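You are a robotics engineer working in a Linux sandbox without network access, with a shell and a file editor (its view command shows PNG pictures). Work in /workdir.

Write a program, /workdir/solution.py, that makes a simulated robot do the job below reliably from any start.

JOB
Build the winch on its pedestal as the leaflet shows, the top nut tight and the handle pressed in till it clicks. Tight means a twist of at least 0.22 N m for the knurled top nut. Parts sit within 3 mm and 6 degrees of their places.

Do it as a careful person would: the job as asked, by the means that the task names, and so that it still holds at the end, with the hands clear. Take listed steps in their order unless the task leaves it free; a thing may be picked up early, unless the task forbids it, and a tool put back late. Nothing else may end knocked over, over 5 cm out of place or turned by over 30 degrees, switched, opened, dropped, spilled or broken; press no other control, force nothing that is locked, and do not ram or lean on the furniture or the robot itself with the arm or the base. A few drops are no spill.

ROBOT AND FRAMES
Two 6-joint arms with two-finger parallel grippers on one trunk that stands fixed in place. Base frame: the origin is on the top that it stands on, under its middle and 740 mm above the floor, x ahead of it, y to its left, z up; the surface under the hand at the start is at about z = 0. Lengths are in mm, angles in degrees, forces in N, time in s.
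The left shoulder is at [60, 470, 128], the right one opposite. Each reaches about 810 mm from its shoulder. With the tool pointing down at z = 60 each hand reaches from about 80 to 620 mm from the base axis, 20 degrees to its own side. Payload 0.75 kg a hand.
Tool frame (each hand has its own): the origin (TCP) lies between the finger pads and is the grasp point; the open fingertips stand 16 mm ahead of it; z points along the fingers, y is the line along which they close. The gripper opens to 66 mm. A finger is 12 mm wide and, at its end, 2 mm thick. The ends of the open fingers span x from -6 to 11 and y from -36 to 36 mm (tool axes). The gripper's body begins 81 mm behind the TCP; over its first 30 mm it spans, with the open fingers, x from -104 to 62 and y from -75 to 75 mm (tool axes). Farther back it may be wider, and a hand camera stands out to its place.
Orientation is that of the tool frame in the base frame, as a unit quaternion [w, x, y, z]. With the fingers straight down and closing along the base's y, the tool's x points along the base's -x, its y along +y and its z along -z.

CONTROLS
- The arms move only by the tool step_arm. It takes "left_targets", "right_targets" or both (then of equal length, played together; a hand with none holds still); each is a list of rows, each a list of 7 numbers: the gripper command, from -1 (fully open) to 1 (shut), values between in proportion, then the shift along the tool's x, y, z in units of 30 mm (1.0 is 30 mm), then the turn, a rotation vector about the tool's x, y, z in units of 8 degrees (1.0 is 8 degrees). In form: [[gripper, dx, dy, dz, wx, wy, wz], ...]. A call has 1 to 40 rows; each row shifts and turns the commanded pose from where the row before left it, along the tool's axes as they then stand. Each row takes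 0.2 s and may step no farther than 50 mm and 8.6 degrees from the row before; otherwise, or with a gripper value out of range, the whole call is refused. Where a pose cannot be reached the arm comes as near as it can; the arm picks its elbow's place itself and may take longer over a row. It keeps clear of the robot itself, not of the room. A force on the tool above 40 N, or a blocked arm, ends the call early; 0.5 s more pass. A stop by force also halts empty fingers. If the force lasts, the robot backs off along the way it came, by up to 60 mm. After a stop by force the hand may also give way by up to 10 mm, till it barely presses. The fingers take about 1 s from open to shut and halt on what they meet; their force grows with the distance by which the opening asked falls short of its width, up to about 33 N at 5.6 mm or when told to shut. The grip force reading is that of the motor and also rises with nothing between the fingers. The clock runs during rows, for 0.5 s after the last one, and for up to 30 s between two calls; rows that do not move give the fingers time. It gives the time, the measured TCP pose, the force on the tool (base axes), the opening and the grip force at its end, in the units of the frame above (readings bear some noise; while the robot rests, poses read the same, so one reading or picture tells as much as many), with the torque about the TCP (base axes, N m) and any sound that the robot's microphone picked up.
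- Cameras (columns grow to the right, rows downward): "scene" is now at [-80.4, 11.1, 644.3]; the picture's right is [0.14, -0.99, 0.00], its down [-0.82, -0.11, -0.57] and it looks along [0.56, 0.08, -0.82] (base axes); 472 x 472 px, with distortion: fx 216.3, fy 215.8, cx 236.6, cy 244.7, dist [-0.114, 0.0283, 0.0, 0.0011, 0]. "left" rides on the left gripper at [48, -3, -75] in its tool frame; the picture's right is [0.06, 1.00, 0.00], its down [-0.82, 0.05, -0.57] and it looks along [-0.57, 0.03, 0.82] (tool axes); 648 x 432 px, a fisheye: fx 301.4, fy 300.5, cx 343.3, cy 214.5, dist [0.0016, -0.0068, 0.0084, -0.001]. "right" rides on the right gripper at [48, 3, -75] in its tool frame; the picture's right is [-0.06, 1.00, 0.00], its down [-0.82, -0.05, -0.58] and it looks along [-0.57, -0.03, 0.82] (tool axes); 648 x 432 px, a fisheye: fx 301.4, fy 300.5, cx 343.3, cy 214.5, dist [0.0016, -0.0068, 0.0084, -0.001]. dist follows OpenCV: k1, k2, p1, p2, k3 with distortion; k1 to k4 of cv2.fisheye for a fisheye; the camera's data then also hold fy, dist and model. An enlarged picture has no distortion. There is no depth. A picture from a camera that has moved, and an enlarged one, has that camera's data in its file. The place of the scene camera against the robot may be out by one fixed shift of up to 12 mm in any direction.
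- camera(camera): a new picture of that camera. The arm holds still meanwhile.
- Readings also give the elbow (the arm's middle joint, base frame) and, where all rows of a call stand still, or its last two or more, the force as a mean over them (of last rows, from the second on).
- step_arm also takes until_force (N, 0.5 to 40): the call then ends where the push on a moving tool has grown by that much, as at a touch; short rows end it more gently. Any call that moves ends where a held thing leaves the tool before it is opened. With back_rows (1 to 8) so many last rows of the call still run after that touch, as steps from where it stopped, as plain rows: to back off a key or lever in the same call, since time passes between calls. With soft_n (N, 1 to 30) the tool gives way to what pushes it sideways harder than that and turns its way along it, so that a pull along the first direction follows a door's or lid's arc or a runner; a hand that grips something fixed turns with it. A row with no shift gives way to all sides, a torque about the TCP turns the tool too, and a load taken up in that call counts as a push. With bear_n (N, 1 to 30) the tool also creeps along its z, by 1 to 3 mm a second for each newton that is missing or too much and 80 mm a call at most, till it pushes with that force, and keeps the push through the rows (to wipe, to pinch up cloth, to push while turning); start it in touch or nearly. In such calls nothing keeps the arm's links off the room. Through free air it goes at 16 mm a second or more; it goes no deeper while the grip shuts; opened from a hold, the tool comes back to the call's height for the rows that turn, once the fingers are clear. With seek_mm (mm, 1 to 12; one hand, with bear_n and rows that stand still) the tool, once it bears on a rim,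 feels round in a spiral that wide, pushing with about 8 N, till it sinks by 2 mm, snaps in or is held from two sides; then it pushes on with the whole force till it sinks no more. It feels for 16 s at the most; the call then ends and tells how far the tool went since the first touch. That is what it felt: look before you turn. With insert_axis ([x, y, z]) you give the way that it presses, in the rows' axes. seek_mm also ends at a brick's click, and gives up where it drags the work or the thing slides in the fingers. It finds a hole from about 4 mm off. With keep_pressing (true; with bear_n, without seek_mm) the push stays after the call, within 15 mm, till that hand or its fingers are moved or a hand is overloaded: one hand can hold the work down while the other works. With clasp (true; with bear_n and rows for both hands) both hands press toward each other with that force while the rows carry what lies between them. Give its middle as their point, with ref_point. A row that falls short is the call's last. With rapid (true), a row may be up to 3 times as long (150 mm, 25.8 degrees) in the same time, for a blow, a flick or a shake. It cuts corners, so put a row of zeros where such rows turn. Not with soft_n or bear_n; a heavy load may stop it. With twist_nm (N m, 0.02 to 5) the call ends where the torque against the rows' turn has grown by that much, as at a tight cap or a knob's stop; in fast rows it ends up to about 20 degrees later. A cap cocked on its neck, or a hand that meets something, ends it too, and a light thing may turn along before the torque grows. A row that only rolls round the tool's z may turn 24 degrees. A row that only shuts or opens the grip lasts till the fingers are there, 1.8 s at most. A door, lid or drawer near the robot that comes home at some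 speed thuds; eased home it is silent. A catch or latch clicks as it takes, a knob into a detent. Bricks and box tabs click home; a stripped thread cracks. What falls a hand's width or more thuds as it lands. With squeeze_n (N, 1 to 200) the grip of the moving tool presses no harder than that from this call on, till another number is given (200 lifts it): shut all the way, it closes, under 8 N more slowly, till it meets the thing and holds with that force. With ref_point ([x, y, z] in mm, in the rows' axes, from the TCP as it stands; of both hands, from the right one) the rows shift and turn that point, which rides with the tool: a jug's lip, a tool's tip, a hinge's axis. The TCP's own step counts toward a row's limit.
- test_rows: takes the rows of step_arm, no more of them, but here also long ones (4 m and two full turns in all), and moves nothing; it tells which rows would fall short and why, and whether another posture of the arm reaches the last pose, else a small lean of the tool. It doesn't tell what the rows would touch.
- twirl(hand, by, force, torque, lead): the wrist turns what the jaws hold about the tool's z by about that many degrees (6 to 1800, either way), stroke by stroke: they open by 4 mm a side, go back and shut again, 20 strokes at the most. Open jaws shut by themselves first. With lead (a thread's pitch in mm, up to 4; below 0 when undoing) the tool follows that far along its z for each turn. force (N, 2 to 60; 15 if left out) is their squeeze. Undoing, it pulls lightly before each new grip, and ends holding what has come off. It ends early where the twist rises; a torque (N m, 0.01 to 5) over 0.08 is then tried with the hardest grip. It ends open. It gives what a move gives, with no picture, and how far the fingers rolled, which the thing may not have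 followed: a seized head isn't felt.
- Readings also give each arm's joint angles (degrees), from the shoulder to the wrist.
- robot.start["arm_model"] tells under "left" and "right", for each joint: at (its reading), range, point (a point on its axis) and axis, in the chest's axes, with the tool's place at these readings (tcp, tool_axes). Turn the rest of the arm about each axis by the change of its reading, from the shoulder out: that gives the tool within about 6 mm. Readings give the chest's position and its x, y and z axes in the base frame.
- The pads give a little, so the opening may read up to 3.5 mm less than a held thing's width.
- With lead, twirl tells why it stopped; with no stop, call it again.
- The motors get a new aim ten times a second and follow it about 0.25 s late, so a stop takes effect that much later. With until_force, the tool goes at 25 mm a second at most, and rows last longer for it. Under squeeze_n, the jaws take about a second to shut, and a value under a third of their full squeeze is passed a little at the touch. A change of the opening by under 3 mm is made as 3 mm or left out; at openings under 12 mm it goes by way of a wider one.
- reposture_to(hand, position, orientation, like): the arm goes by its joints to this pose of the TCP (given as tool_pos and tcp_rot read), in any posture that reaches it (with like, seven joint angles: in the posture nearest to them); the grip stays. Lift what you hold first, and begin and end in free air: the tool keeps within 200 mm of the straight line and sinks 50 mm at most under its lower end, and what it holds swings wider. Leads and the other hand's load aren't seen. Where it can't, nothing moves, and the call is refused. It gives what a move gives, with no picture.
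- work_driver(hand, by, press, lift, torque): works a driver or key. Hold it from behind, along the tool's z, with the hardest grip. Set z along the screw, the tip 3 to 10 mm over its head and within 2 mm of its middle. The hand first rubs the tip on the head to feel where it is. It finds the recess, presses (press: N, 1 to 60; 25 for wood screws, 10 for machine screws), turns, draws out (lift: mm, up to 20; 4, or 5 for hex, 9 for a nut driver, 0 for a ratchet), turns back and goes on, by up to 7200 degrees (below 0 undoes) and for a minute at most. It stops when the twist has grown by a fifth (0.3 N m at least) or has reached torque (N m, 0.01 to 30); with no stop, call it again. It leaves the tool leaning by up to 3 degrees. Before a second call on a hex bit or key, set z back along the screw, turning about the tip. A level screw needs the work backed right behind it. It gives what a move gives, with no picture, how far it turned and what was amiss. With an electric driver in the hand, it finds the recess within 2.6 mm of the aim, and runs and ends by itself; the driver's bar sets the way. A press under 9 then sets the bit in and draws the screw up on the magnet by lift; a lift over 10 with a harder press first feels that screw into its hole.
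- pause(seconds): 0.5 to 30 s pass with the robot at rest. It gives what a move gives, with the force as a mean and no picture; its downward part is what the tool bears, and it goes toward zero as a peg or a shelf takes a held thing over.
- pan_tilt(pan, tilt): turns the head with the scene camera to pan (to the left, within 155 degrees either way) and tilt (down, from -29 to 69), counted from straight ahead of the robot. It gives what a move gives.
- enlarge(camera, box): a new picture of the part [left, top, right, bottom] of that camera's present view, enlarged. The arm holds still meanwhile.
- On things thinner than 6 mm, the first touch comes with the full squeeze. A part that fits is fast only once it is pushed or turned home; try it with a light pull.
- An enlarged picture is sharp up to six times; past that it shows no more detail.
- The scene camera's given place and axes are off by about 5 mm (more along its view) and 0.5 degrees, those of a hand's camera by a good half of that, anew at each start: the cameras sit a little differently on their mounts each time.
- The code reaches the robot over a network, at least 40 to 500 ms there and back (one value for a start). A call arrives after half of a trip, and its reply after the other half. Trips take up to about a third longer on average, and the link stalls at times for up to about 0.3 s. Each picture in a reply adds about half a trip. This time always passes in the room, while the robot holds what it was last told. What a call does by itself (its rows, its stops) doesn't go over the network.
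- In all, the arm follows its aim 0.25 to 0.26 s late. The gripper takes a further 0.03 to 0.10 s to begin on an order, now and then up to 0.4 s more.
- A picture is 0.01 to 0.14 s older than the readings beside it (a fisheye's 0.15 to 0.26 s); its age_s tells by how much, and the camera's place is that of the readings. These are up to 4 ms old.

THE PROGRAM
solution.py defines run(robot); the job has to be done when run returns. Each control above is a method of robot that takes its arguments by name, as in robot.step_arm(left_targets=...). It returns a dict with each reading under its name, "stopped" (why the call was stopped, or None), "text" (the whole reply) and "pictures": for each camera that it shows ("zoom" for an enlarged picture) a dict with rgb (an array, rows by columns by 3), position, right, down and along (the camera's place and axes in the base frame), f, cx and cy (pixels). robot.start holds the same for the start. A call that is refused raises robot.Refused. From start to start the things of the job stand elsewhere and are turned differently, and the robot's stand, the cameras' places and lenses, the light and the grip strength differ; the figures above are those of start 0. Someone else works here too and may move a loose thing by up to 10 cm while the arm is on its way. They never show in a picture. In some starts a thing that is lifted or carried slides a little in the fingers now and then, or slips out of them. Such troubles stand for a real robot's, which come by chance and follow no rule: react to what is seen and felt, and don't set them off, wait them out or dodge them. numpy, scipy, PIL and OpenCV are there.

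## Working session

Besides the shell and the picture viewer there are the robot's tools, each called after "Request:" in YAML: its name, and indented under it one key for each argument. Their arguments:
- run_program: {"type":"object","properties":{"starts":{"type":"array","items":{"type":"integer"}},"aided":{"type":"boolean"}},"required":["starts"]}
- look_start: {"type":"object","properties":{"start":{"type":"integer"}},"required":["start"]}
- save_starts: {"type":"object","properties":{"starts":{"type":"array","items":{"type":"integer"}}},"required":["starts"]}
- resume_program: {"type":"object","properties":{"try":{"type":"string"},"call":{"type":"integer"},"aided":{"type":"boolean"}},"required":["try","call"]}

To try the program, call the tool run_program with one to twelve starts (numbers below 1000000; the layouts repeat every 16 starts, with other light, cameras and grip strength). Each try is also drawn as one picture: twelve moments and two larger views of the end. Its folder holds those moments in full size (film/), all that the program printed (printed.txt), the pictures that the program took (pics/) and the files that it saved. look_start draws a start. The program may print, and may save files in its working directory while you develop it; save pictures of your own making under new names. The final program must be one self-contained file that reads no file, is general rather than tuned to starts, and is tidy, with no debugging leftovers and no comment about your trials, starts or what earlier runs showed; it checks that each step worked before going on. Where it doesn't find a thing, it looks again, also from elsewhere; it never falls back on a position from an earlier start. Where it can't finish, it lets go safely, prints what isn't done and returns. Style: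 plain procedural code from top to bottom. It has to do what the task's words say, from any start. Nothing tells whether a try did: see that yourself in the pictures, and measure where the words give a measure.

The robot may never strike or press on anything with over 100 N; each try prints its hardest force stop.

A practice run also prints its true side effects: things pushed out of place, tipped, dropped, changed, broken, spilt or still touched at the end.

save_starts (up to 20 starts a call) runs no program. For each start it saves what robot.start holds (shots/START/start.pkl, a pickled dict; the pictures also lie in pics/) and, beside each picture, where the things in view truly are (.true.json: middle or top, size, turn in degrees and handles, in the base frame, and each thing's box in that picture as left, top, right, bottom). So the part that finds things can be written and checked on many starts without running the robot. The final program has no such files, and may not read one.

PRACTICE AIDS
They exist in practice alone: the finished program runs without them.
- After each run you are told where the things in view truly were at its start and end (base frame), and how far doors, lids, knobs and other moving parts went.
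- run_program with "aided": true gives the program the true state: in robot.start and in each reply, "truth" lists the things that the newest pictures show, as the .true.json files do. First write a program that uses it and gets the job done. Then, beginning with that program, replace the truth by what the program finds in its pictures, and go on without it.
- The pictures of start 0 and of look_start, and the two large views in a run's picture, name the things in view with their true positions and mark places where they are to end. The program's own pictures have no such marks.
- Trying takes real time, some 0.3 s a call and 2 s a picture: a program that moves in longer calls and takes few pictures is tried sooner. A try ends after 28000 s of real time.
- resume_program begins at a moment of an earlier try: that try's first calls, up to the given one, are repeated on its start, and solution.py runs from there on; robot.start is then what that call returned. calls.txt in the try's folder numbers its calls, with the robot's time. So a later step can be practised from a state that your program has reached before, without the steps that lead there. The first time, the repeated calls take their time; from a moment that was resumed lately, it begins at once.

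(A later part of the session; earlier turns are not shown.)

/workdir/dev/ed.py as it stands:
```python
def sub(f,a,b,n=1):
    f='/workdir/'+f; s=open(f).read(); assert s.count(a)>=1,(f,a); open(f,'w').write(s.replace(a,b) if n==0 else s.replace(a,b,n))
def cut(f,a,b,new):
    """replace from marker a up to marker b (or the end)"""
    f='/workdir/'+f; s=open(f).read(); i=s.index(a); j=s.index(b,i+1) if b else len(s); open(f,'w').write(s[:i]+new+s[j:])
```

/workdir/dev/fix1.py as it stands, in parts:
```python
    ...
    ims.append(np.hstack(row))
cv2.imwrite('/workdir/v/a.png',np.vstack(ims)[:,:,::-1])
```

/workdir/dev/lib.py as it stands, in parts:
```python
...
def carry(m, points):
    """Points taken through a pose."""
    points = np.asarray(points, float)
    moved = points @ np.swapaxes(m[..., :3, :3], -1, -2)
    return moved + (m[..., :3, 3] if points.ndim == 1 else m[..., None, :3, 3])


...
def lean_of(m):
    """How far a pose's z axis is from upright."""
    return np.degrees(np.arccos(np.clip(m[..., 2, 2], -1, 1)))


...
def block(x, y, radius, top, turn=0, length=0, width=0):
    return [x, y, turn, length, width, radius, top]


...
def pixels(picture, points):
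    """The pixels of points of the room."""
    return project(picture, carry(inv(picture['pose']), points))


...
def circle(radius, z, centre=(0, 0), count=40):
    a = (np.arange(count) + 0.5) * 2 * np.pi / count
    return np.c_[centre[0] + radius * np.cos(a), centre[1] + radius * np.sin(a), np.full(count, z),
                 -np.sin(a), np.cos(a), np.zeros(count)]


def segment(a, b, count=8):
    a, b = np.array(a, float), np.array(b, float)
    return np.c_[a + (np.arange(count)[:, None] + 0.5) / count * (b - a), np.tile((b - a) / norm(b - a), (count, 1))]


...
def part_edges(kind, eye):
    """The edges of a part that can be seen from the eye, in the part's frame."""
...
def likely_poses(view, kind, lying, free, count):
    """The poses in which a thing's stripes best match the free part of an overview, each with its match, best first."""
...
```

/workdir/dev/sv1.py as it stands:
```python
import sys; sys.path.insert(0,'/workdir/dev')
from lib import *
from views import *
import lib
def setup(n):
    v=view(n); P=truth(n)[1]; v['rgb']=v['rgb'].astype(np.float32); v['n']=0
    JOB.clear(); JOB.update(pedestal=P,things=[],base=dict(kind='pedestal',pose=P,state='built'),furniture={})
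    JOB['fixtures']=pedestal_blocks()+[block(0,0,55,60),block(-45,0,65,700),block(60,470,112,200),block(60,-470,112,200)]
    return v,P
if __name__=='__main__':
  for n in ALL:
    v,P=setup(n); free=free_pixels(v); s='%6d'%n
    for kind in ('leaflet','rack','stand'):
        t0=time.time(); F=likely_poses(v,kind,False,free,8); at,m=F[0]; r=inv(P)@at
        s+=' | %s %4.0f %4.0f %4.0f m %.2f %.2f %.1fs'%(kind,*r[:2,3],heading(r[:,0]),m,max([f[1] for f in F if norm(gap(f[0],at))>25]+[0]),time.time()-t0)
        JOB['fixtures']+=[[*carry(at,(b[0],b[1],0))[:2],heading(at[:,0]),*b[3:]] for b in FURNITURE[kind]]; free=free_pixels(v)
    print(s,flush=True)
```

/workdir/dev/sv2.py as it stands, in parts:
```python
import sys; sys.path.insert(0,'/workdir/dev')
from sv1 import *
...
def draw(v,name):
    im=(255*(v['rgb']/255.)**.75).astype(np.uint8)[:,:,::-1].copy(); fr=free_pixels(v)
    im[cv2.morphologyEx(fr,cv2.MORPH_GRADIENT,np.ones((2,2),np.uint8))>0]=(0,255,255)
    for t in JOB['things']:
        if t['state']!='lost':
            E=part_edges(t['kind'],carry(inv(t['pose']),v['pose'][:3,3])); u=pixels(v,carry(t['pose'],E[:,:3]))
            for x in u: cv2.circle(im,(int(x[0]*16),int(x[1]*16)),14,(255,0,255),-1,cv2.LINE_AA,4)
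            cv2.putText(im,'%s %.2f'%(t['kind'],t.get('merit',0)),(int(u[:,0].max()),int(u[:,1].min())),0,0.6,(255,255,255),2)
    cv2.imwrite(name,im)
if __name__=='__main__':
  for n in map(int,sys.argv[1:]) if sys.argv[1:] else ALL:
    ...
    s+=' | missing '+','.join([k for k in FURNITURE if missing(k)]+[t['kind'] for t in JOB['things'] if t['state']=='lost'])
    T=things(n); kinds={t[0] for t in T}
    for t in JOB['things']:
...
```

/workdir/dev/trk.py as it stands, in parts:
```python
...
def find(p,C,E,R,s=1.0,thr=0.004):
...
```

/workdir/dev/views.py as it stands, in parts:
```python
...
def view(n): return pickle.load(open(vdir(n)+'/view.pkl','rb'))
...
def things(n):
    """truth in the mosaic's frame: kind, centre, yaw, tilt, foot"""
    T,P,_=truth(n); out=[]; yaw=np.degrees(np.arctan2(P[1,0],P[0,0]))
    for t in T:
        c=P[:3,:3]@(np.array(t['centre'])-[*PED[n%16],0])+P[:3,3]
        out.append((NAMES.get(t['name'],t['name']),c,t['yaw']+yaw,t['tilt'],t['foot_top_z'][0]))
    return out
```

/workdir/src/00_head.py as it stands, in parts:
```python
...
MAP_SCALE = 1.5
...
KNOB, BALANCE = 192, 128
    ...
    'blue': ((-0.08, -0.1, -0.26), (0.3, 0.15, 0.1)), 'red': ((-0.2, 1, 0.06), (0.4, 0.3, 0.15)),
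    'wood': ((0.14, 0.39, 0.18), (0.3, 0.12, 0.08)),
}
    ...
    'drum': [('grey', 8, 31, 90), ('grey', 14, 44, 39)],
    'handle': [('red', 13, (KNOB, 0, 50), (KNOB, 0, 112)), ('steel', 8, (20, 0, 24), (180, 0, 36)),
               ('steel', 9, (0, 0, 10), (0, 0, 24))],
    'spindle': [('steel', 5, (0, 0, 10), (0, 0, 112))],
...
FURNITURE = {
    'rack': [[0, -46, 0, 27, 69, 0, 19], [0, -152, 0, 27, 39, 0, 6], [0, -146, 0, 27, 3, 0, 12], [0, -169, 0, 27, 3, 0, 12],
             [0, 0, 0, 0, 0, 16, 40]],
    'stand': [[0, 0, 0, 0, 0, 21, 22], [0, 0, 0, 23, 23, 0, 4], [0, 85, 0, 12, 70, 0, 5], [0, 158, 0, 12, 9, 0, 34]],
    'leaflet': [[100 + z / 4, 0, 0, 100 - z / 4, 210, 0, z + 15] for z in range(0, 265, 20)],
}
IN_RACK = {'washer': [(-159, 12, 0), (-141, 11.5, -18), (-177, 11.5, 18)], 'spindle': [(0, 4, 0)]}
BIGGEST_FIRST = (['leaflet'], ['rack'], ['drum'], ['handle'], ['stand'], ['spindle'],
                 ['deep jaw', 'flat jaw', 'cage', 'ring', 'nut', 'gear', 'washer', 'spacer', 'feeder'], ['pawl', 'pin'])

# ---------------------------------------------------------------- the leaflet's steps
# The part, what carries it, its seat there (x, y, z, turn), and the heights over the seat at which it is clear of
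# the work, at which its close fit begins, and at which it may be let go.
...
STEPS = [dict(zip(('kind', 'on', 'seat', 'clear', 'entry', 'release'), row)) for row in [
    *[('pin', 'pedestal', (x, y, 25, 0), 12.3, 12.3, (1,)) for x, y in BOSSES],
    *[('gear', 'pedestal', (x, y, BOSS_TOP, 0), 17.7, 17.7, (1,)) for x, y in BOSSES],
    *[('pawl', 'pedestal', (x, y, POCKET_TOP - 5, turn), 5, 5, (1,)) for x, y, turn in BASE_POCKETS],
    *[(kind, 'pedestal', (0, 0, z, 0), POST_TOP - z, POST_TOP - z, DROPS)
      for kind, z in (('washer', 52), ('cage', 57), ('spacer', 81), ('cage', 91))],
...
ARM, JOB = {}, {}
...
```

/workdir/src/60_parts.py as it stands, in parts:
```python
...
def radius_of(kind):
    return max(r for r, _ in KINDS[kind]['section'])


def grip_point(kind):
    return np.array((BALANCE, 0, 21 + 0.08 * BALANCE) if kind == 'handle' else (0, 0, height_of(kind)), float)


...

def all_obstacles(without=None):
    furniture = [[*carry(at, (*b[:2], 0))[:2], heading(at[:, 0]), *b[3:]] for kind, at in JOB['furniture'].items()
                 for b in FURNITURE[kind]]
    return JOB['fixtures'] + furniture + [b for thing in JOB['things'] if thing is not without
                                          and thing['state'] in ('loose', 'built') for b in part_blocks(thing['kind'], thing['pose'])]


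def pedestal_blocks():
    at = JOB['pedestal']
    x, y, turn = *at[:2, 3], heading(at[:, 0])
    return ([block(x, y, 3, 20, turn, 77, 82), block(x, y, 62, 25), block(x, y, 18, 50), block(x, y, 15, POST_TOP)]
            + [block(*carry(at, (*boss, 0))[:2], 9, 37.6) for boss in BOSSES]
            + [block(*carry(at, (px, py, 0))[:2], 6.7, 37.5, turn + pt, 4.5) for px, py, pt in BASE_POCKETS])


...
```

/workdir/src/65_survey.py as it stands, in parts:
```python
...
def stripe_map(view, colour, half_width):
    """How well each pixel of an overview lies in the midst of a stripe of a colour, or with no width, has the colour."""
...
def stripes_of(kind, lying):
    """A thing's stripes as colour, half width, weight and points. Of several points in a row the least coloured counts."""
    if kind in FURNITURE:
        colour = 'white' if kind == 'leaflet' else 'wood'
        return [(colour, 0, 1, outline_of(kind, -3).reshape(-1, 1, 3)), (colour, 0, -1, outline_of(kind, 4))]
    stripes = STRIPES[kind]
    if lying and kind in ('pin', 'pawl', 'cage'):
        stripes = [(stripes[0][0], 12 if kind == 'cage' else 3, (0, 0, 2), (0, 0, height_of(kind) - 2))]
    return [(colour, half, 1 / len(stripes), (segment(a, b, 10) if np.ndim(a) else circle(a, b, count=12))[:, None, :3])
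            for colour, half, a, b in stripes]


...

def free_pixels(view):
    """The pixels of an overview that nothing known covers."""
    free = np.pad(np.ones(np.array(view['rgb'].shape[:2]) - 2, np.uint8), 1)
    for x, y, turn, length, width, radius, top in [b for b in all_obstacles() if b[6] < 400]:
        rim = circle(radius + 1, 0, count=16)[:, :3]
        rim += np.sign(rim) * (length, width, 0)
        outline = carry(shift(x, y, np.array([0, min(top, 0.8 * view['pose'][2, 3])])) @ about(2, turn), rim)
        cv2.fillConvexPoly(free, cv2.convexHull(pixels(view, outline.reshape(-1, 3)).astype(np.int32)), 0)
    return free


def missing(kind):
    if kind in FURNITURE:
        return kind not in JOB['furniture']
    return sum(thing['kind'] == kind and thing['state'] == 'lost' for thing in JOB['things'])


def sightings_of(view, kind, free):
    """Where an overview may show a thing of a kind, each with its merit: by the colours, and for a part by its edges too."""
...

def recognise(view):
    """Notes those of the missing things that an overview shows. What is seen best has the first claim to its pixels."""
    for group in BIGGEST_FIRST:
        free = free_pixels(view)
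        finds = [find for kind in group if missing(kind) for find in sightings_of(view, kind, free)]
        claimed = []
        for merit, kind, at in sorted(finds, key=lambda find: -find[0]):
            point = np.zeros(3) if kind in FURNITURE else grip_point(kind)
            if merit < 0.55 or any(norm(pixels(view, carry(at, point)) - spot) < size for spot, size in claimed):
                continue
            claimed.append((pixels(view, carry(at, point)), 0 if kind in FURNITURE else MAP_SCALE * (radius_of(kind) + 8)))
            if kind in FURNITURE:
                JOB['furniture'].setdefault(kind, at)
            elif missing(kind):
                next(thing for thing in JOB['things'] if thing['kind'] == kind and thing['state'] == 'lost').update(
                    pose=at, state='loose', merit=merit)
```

```bash
cd /workdir && python - <<'E'
import sys; sys.path.insert(0,'dev')
from ed import *
cut('src/00_head.py',"BIGGEST_FIRST","\n# ---------------------------------------------------------------- the leaflet's steps","""BIGGEST_FIRST = (['leaflet'], ['rack'], ['drum'], ['handle'], ['stand'], ['spindle', 'deep jaw', 'flat jaw'],
                 ['cage', 'ring', 'nut', 'gear', 'washer', 'spacer', 'feeder'], ['pawl', 'pin'])
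""")
sub('src/00_head.py',"""    'handle': [('red', 13, (KNOB, 0, 50), (KNOB, 0, 112)), ('steel', 8, (20, 0, 24), (180, 0, 36)),
               ('steel', 9, (0, 0, 10), (0, 0, 24))],""","""    'handle': [('red', 13, (KNOB, 0, 46), (KNOB, 0, 118)), ('steel', 8, (20, 0, 24), (180, 0, 36)),
               ('steel', 9, (0, 0, 6), (0, 0, 26))],""")
sub('src/60_parts.py',"def all_obstacles(without=None):\n","def known_blocks(without=None):\n")
sub('src/60_parts.py',"def pedestal_blocks","""def all_obstacles(without=None):
    return known_blocks(without) + JOB['keep out']


def pedestal_blocks""")
sub('src/65_survey.py',"[b for b in all_obstacles() if b[6] < 400]","blocks")
sub('src/65_survey.py','''def free_pixels(view):
    """The pixels of an overview that nothing known covers."""''','''def free_pixels(view, blocks):
    """The pixels of an overview that none of these obstacles covers."""''')
sub('src/65_survey.py',"""    return [(colour, half, 1 / len(stripes), (segment(a, b, 10) if np.ndim(a) else circle(a, b, count=12))[:, None, :3])
            for colour, half, a, b in stripes]""","""    ends = [('red', 0, -0.2, [[(KNOB, 0, 128)], [(KNOB, 0, 33)]]), ('steel', 0, -0.1, [[(-22, 0, 24)]])] * (kind == 'handle')
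    return [(colour, half, 1 / len(stripes), (segment(a, b, 10) if np.ndim(a) else circle(a, b, count=12))[:, None, :3])
            for colour, half, a, b in stripes] + [(*end[:3], np.array(end[3])) for end in ends]""")
cut('src/65_survey.py',"def recognise",None or "ZZZZ" if False else "def recognise","def recognise") if False else None
s=open('src/65_survey.py').read(); i=s.index('def recognise')
s=s[:i]+'''def strange_pixels(view):
    """The pixels of an overview that show something big and unknown."""
    other = np.uint8(stripe_map(view, 'mat', 0) < 0.3) & free_pixels(view, known_blocks()) & (view['fingers'] == 0)
    return cv2.morphologyEx(other, cv2.MORPH_OPEN, np.ones((int(28 * MAP_SCALE),) * 2, np.uint8))


def recognise(view):
    """Notes those of the missing things that an overview shows. What is seen best has the first claim to its pixels."""
    for group in BIGGEST_FIRST:
        free, claimed = free_pixels(view, known_blocks() * ('handle' not in group)), []
        if group in BIGGEST_FIRST[-2:]:
            free &= 1 - cv2.dilate(strange_pixels(view), np.ones((int(40 * MAP_SCALE),) * 2, np.uint8))
        finds = [find for kind in group if missing(kind) for find in sightings_of(view, kind, free)]
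        for merit, kind, at in sorted(finds, key=lambda find: -find[0]):
            if merit > 0.55 and kind in FURNITURE:
                JOB['furniture'].setdefault(kind, at)
            elif merit > 0.55 and missing(kind):
                spot = pixels(view, carry(at, grip_point(kind)))
                if all(norm(spot - other) > MAP_SCALE * (radius + 6) for other, radius in claimed):
                    claimed.append((spot, radius_of(kind)))
                    thing = next(thing for thing in JOB['things'] if thing['kind'] == kind and thing['state'] == 'lost')
                    thing.update(pose=at, state='loose')
                    thing['merit'] = merit  #D
'''
open('src/65_survey.py','w').write(s)
sub('src/00_head.py',"    'wood': ((0.14, 0.39, 0.18), (0.3, 0.12, 0.08)),","    'wood': ((0.14, 0.39, 0.18), (0.3, 0.12, 0.08)), 'mat': ((0, 0, 0), (0.3, 0.1, 0.1)),")
sub('dev/sv1.py',"[block(0,0,55,60),block(-45,0,65,700),block(60,470,112,200),block(60,-470,112,200)]","[block(0,0,55,40)]+[block(60,y,r,z) for y in (470,-470) for r,z in ((104,20),(70,110))]; JOB['keep out']=[]")
sub('dev/sv2.py',"free_pixels(v)","free_pixels(v,known_blocks())|2*strange_pixels(v)")
sub('dev/sv2.py',"    T=things(n); kinds={t[0] for t in T}","""    T=things(n); kinds={t[0] for t in T if sum(x[0]==t[0] for x in T)==sum(x['kind']==t[0] for x in STEPS)}
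    for t in JOB['things']:
        if t['kind']=='handle' and t['state']=='loose': s+=' | H %s %s %.2f'%(carry(inv(P)@t['pose'],[(0,0,0),(KNOB,0,122)]).round().tolist(),round(lean_of(t['pose'])),t['merit'])""")
E
python build.py; cat > dev/svall.sh <<'E'
cd /workdir; (python dev/sv2.py 0 1 33 2 901234 3 70707 4 789012 5 6 > /tmp/o1 2>&1 & python dev/sv2.py 7 8 9 10 11 12 13 14 606 15 30303 > /tmp/o2 2>&1; wait); cat /tmp/o1 /tmp/o2
E
sh dev/svall.sh
```

```text
1929 lines
0 10s | stand OFF [145. 191.] 8 | missing  | H [[298.0, 313.0, 36.0], [84.0, 390.0, 24.0]] 85 0.64
1 10s | stand OFF [144. 191.] 6 | missing  | H [[84.0, 114.0, 13.0], [182.0, 319.0, 28.0]] 81 0.61 | pin [496.  10.] d 61 yaw 132 m 0.62 lean 90
33 10s | stand OFF [142. 192.] 9 | missing  | H [[86.0, 114.0, 13.0], [180.0, 321.0, 18.0]] 90 0.74 | pin [508. -37.] d 110 yaw -21 m 0.59 lean 90
2 9s | missing  | H [[142.0, 197.0, -4.0], [98.0, 350.0, 158.0]] 13 0.62 | pin [-25.  50.] d 530 yaw -169 m 0.70 lean 0
901234 9s | missing  | H [[134.0, 191.0, 4.0], [131.0, 381.0, 128.0]] 1 0.72 | pin [34. 50.] d 500 yaw -160 m 0.62 lean 0
3 9s | missing  | H [[144.0, 201.0, -6.0], [155.0, 397.0, 108.0]] 4 0.58
70707 10s | missing  | H [[155.0, 194.0, -3.0], [92.0, 380.0, 112.0]] 30 0.58 | pawl [ 438. -149.] d 6 yaw 76 m 0.94 lean 90
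4 10s | missing  | H [[-43.0, 319.0, 23.0], [-203.0, 158.0, 19.0]] 90 0.74
789012 10s | missing  | H [[-41.0, 318.0, 18.0], [-203.0, 158.0, 20.0]] 90 0.80
5 10s | missing handle
6 10s | missing  | H [[-89.0, 57.0, 15.0], [-256.0, -97.0, 16.0]] 91 0.81 | pawl [529.  20.] d 4 yaw -90 m 0.81 lean 90
7 10s | missing handle
8 10s | missing  | H [[253.0, 284.0, 15.0], [68.0, 416.0, 19.0]] 85 0.75
9 9s | missing  | H [[244.0, 269.0, 15.0], [352.0, 469.0, 21.0]] 84 0.76 | pawl [ 39. -48.] d 93 yaw -160 m 0.74 lean 0
10 9s | missing  | H [[204.0, 276.0, 11.0], [160.0, 499.0, 17.0]] 86 0.80
11 9s | missing  | H [[130.0, 84.0, 29.0], [-2.0, -100.0, 9.0]] 98 0.59 | pin [235.  84.] d 222 yaw 47 m 0.69 lean 90
12 9s | missing  | H [[255.0, 356.0, 37.0], [28.0, 364.0, 27.0]] 84 0.58 | pawl [-36. -44.] d 411 yaw 5 m 0.75 lean 0
13 9s | missing  | H [[122.0, 91.0, 29.0], [-83.0, 190.0, 23.0]] 87 0.69
14 10s | missing handle | pin [571. 255.] d 184 yaw -172 m 0.64 lean 0 | pawl [497.  90.] d 305 yaw 1 m 0.72 lean 0
606 10s | missing handle | pin [ 391. -248.] d 259 yaw 23 m 0.61 lean 0 | cage [ 29. 364.] d 454 yaw 5 m 0.68 lean 91 | pawl [498.  89.] d 304 yaw 2 m 0.79 lean 0
15 10s | missing gear | H [[144.0, 203.0, -7.0], [163.0, 402.0, 102.0]] 6 0.63
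30303 10s | rack OFF [267. 732.] 41 | stand OFF [131. 365.] 180 | missing leaflet,gear,gear,washer,cage,drum,ring,feeder,spindle,handle | pin [ 449. -396.] d 240 yaw 175 m 0.61 lean 0 | pin [ 474. -383.] d 219 yaw 173 m 0.61 lean 0 | pawl [ 484. -419.] d 326 yaw 76 m 0.71 lean 0 | pawl [ 474. -385.] d 292 yaw -147 m 0.71 lean 0 | cage [-106.  360.] d 842 yaw 155 m 0.61 lean 0 | pawl [ 193. -416.] d 222 yaw -52 m 0.64 lean 0 | pawl [ 218. -410.] d 221 yaw -124 m 0.64 lean 0
```

```bash
cd /workdir && cat > dev/sv3.py <<'E'
import sys; sys.path.insert(0,'/workdir/dev')
from sv2 import *
def crop(v,at,txt):
    E=part_edges('handle',carry(inv(at),v['pose'][:3,3])); u=pixels(v,carry(at,E[:,:3])); c=np.clip(((u.min(0)+u.max(0))/2-220).astype(int),0,9999)
    im=(255*(v['rgb'][c[1]:c[1]+440,c[0]:c[0]+440]/255.)**.7).astype(np.uint8)[:,:,::-1].copy()
    for x in u-c: cv2.circle(im,(int(x[0]*16),int(x[1]*16)),12,(255,0,255),-1,cv2.LINE_AA,4)
    cv2.putText(im,txt,(3,18),0,.6,(0,255,255),2); return im
if __name__=='__main__':
  ims=[]
  for n in map(int,sys.argv[1:]):
    v,P=setup(n); F=likely_poses(v,'handle',False,free_pixels(v,[]),8)
    ims.append(crop(v,F[0][0],'%d %.2f'%(n,F[0][1])))
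  cv2.imwrite('/workdir/v/a.png',np.vstack([np.hstack(ims[i:i+4]) for i in range(0,len(ims),4)]))
E
python dev/sv3.py 0 1 3 70707 5 7 11 14
```

```text
(no output)
```

View /workdir/v/a.png

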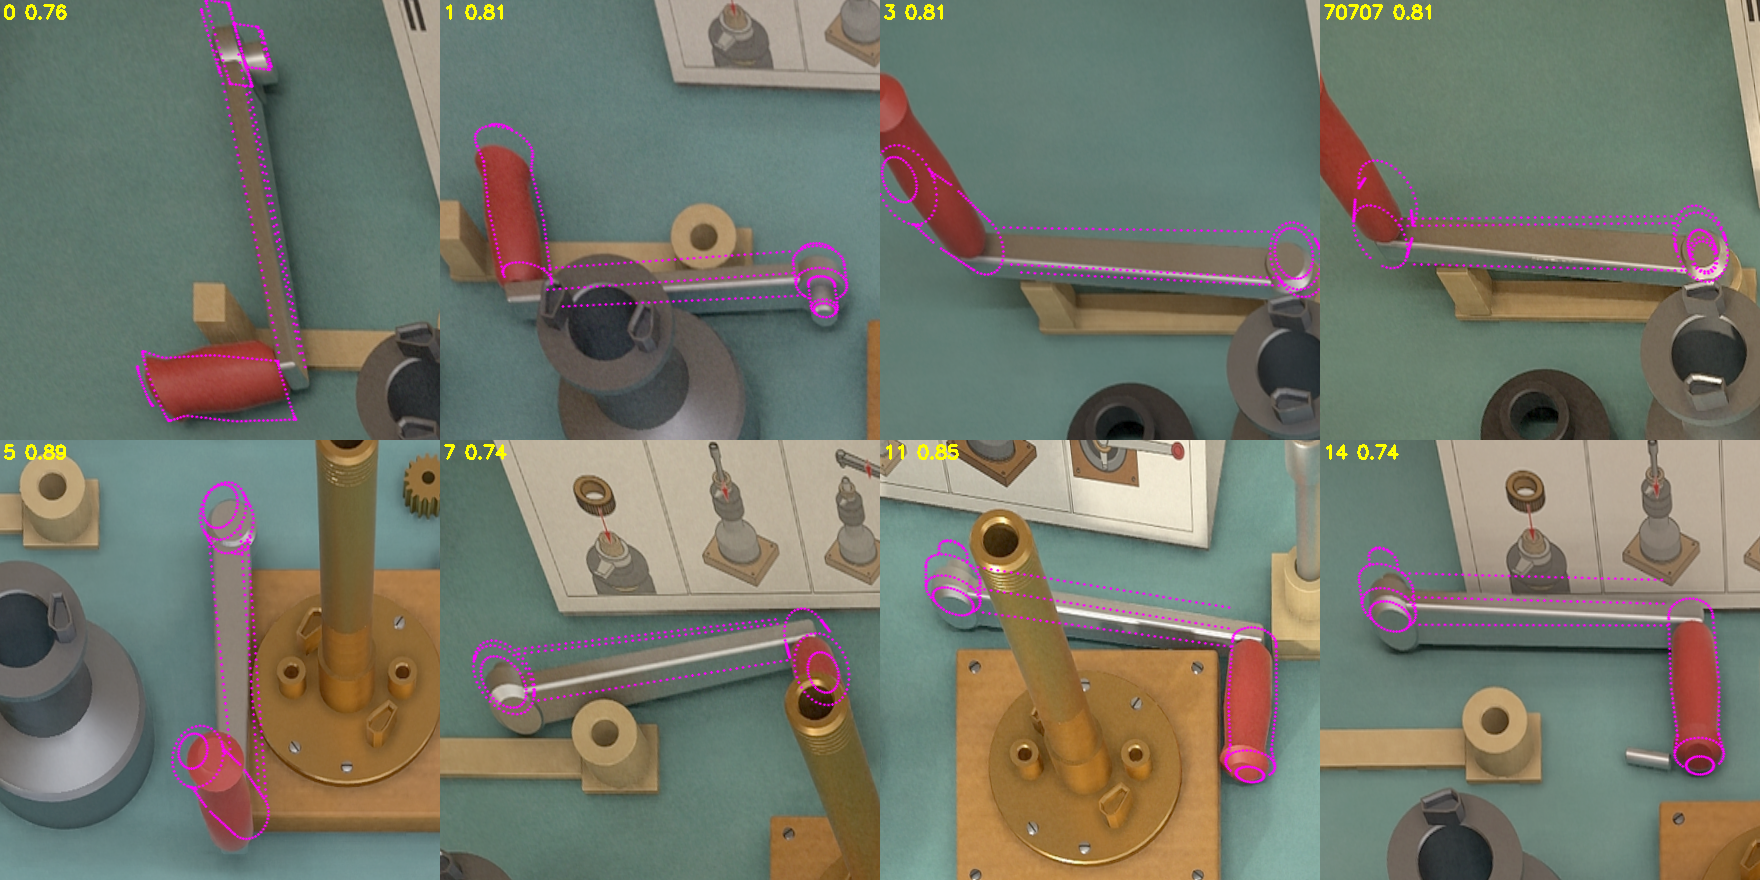

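```bash
cd /workdir && wc -l src/*.py
```

```text
  156 src/00_head.py
   69 src/10_geometry.py
  197 src/20_arm.py
  158 src/30_paths.py
  199 src/40_vision.py
  151 src/50_calibrate.py
   41 src/55_pedestal.py
  211 src/60_parts.py
  177 src/65_survey.py
  197 src/70_plan.py
  371 src/80_handle.py
 1927 total
```

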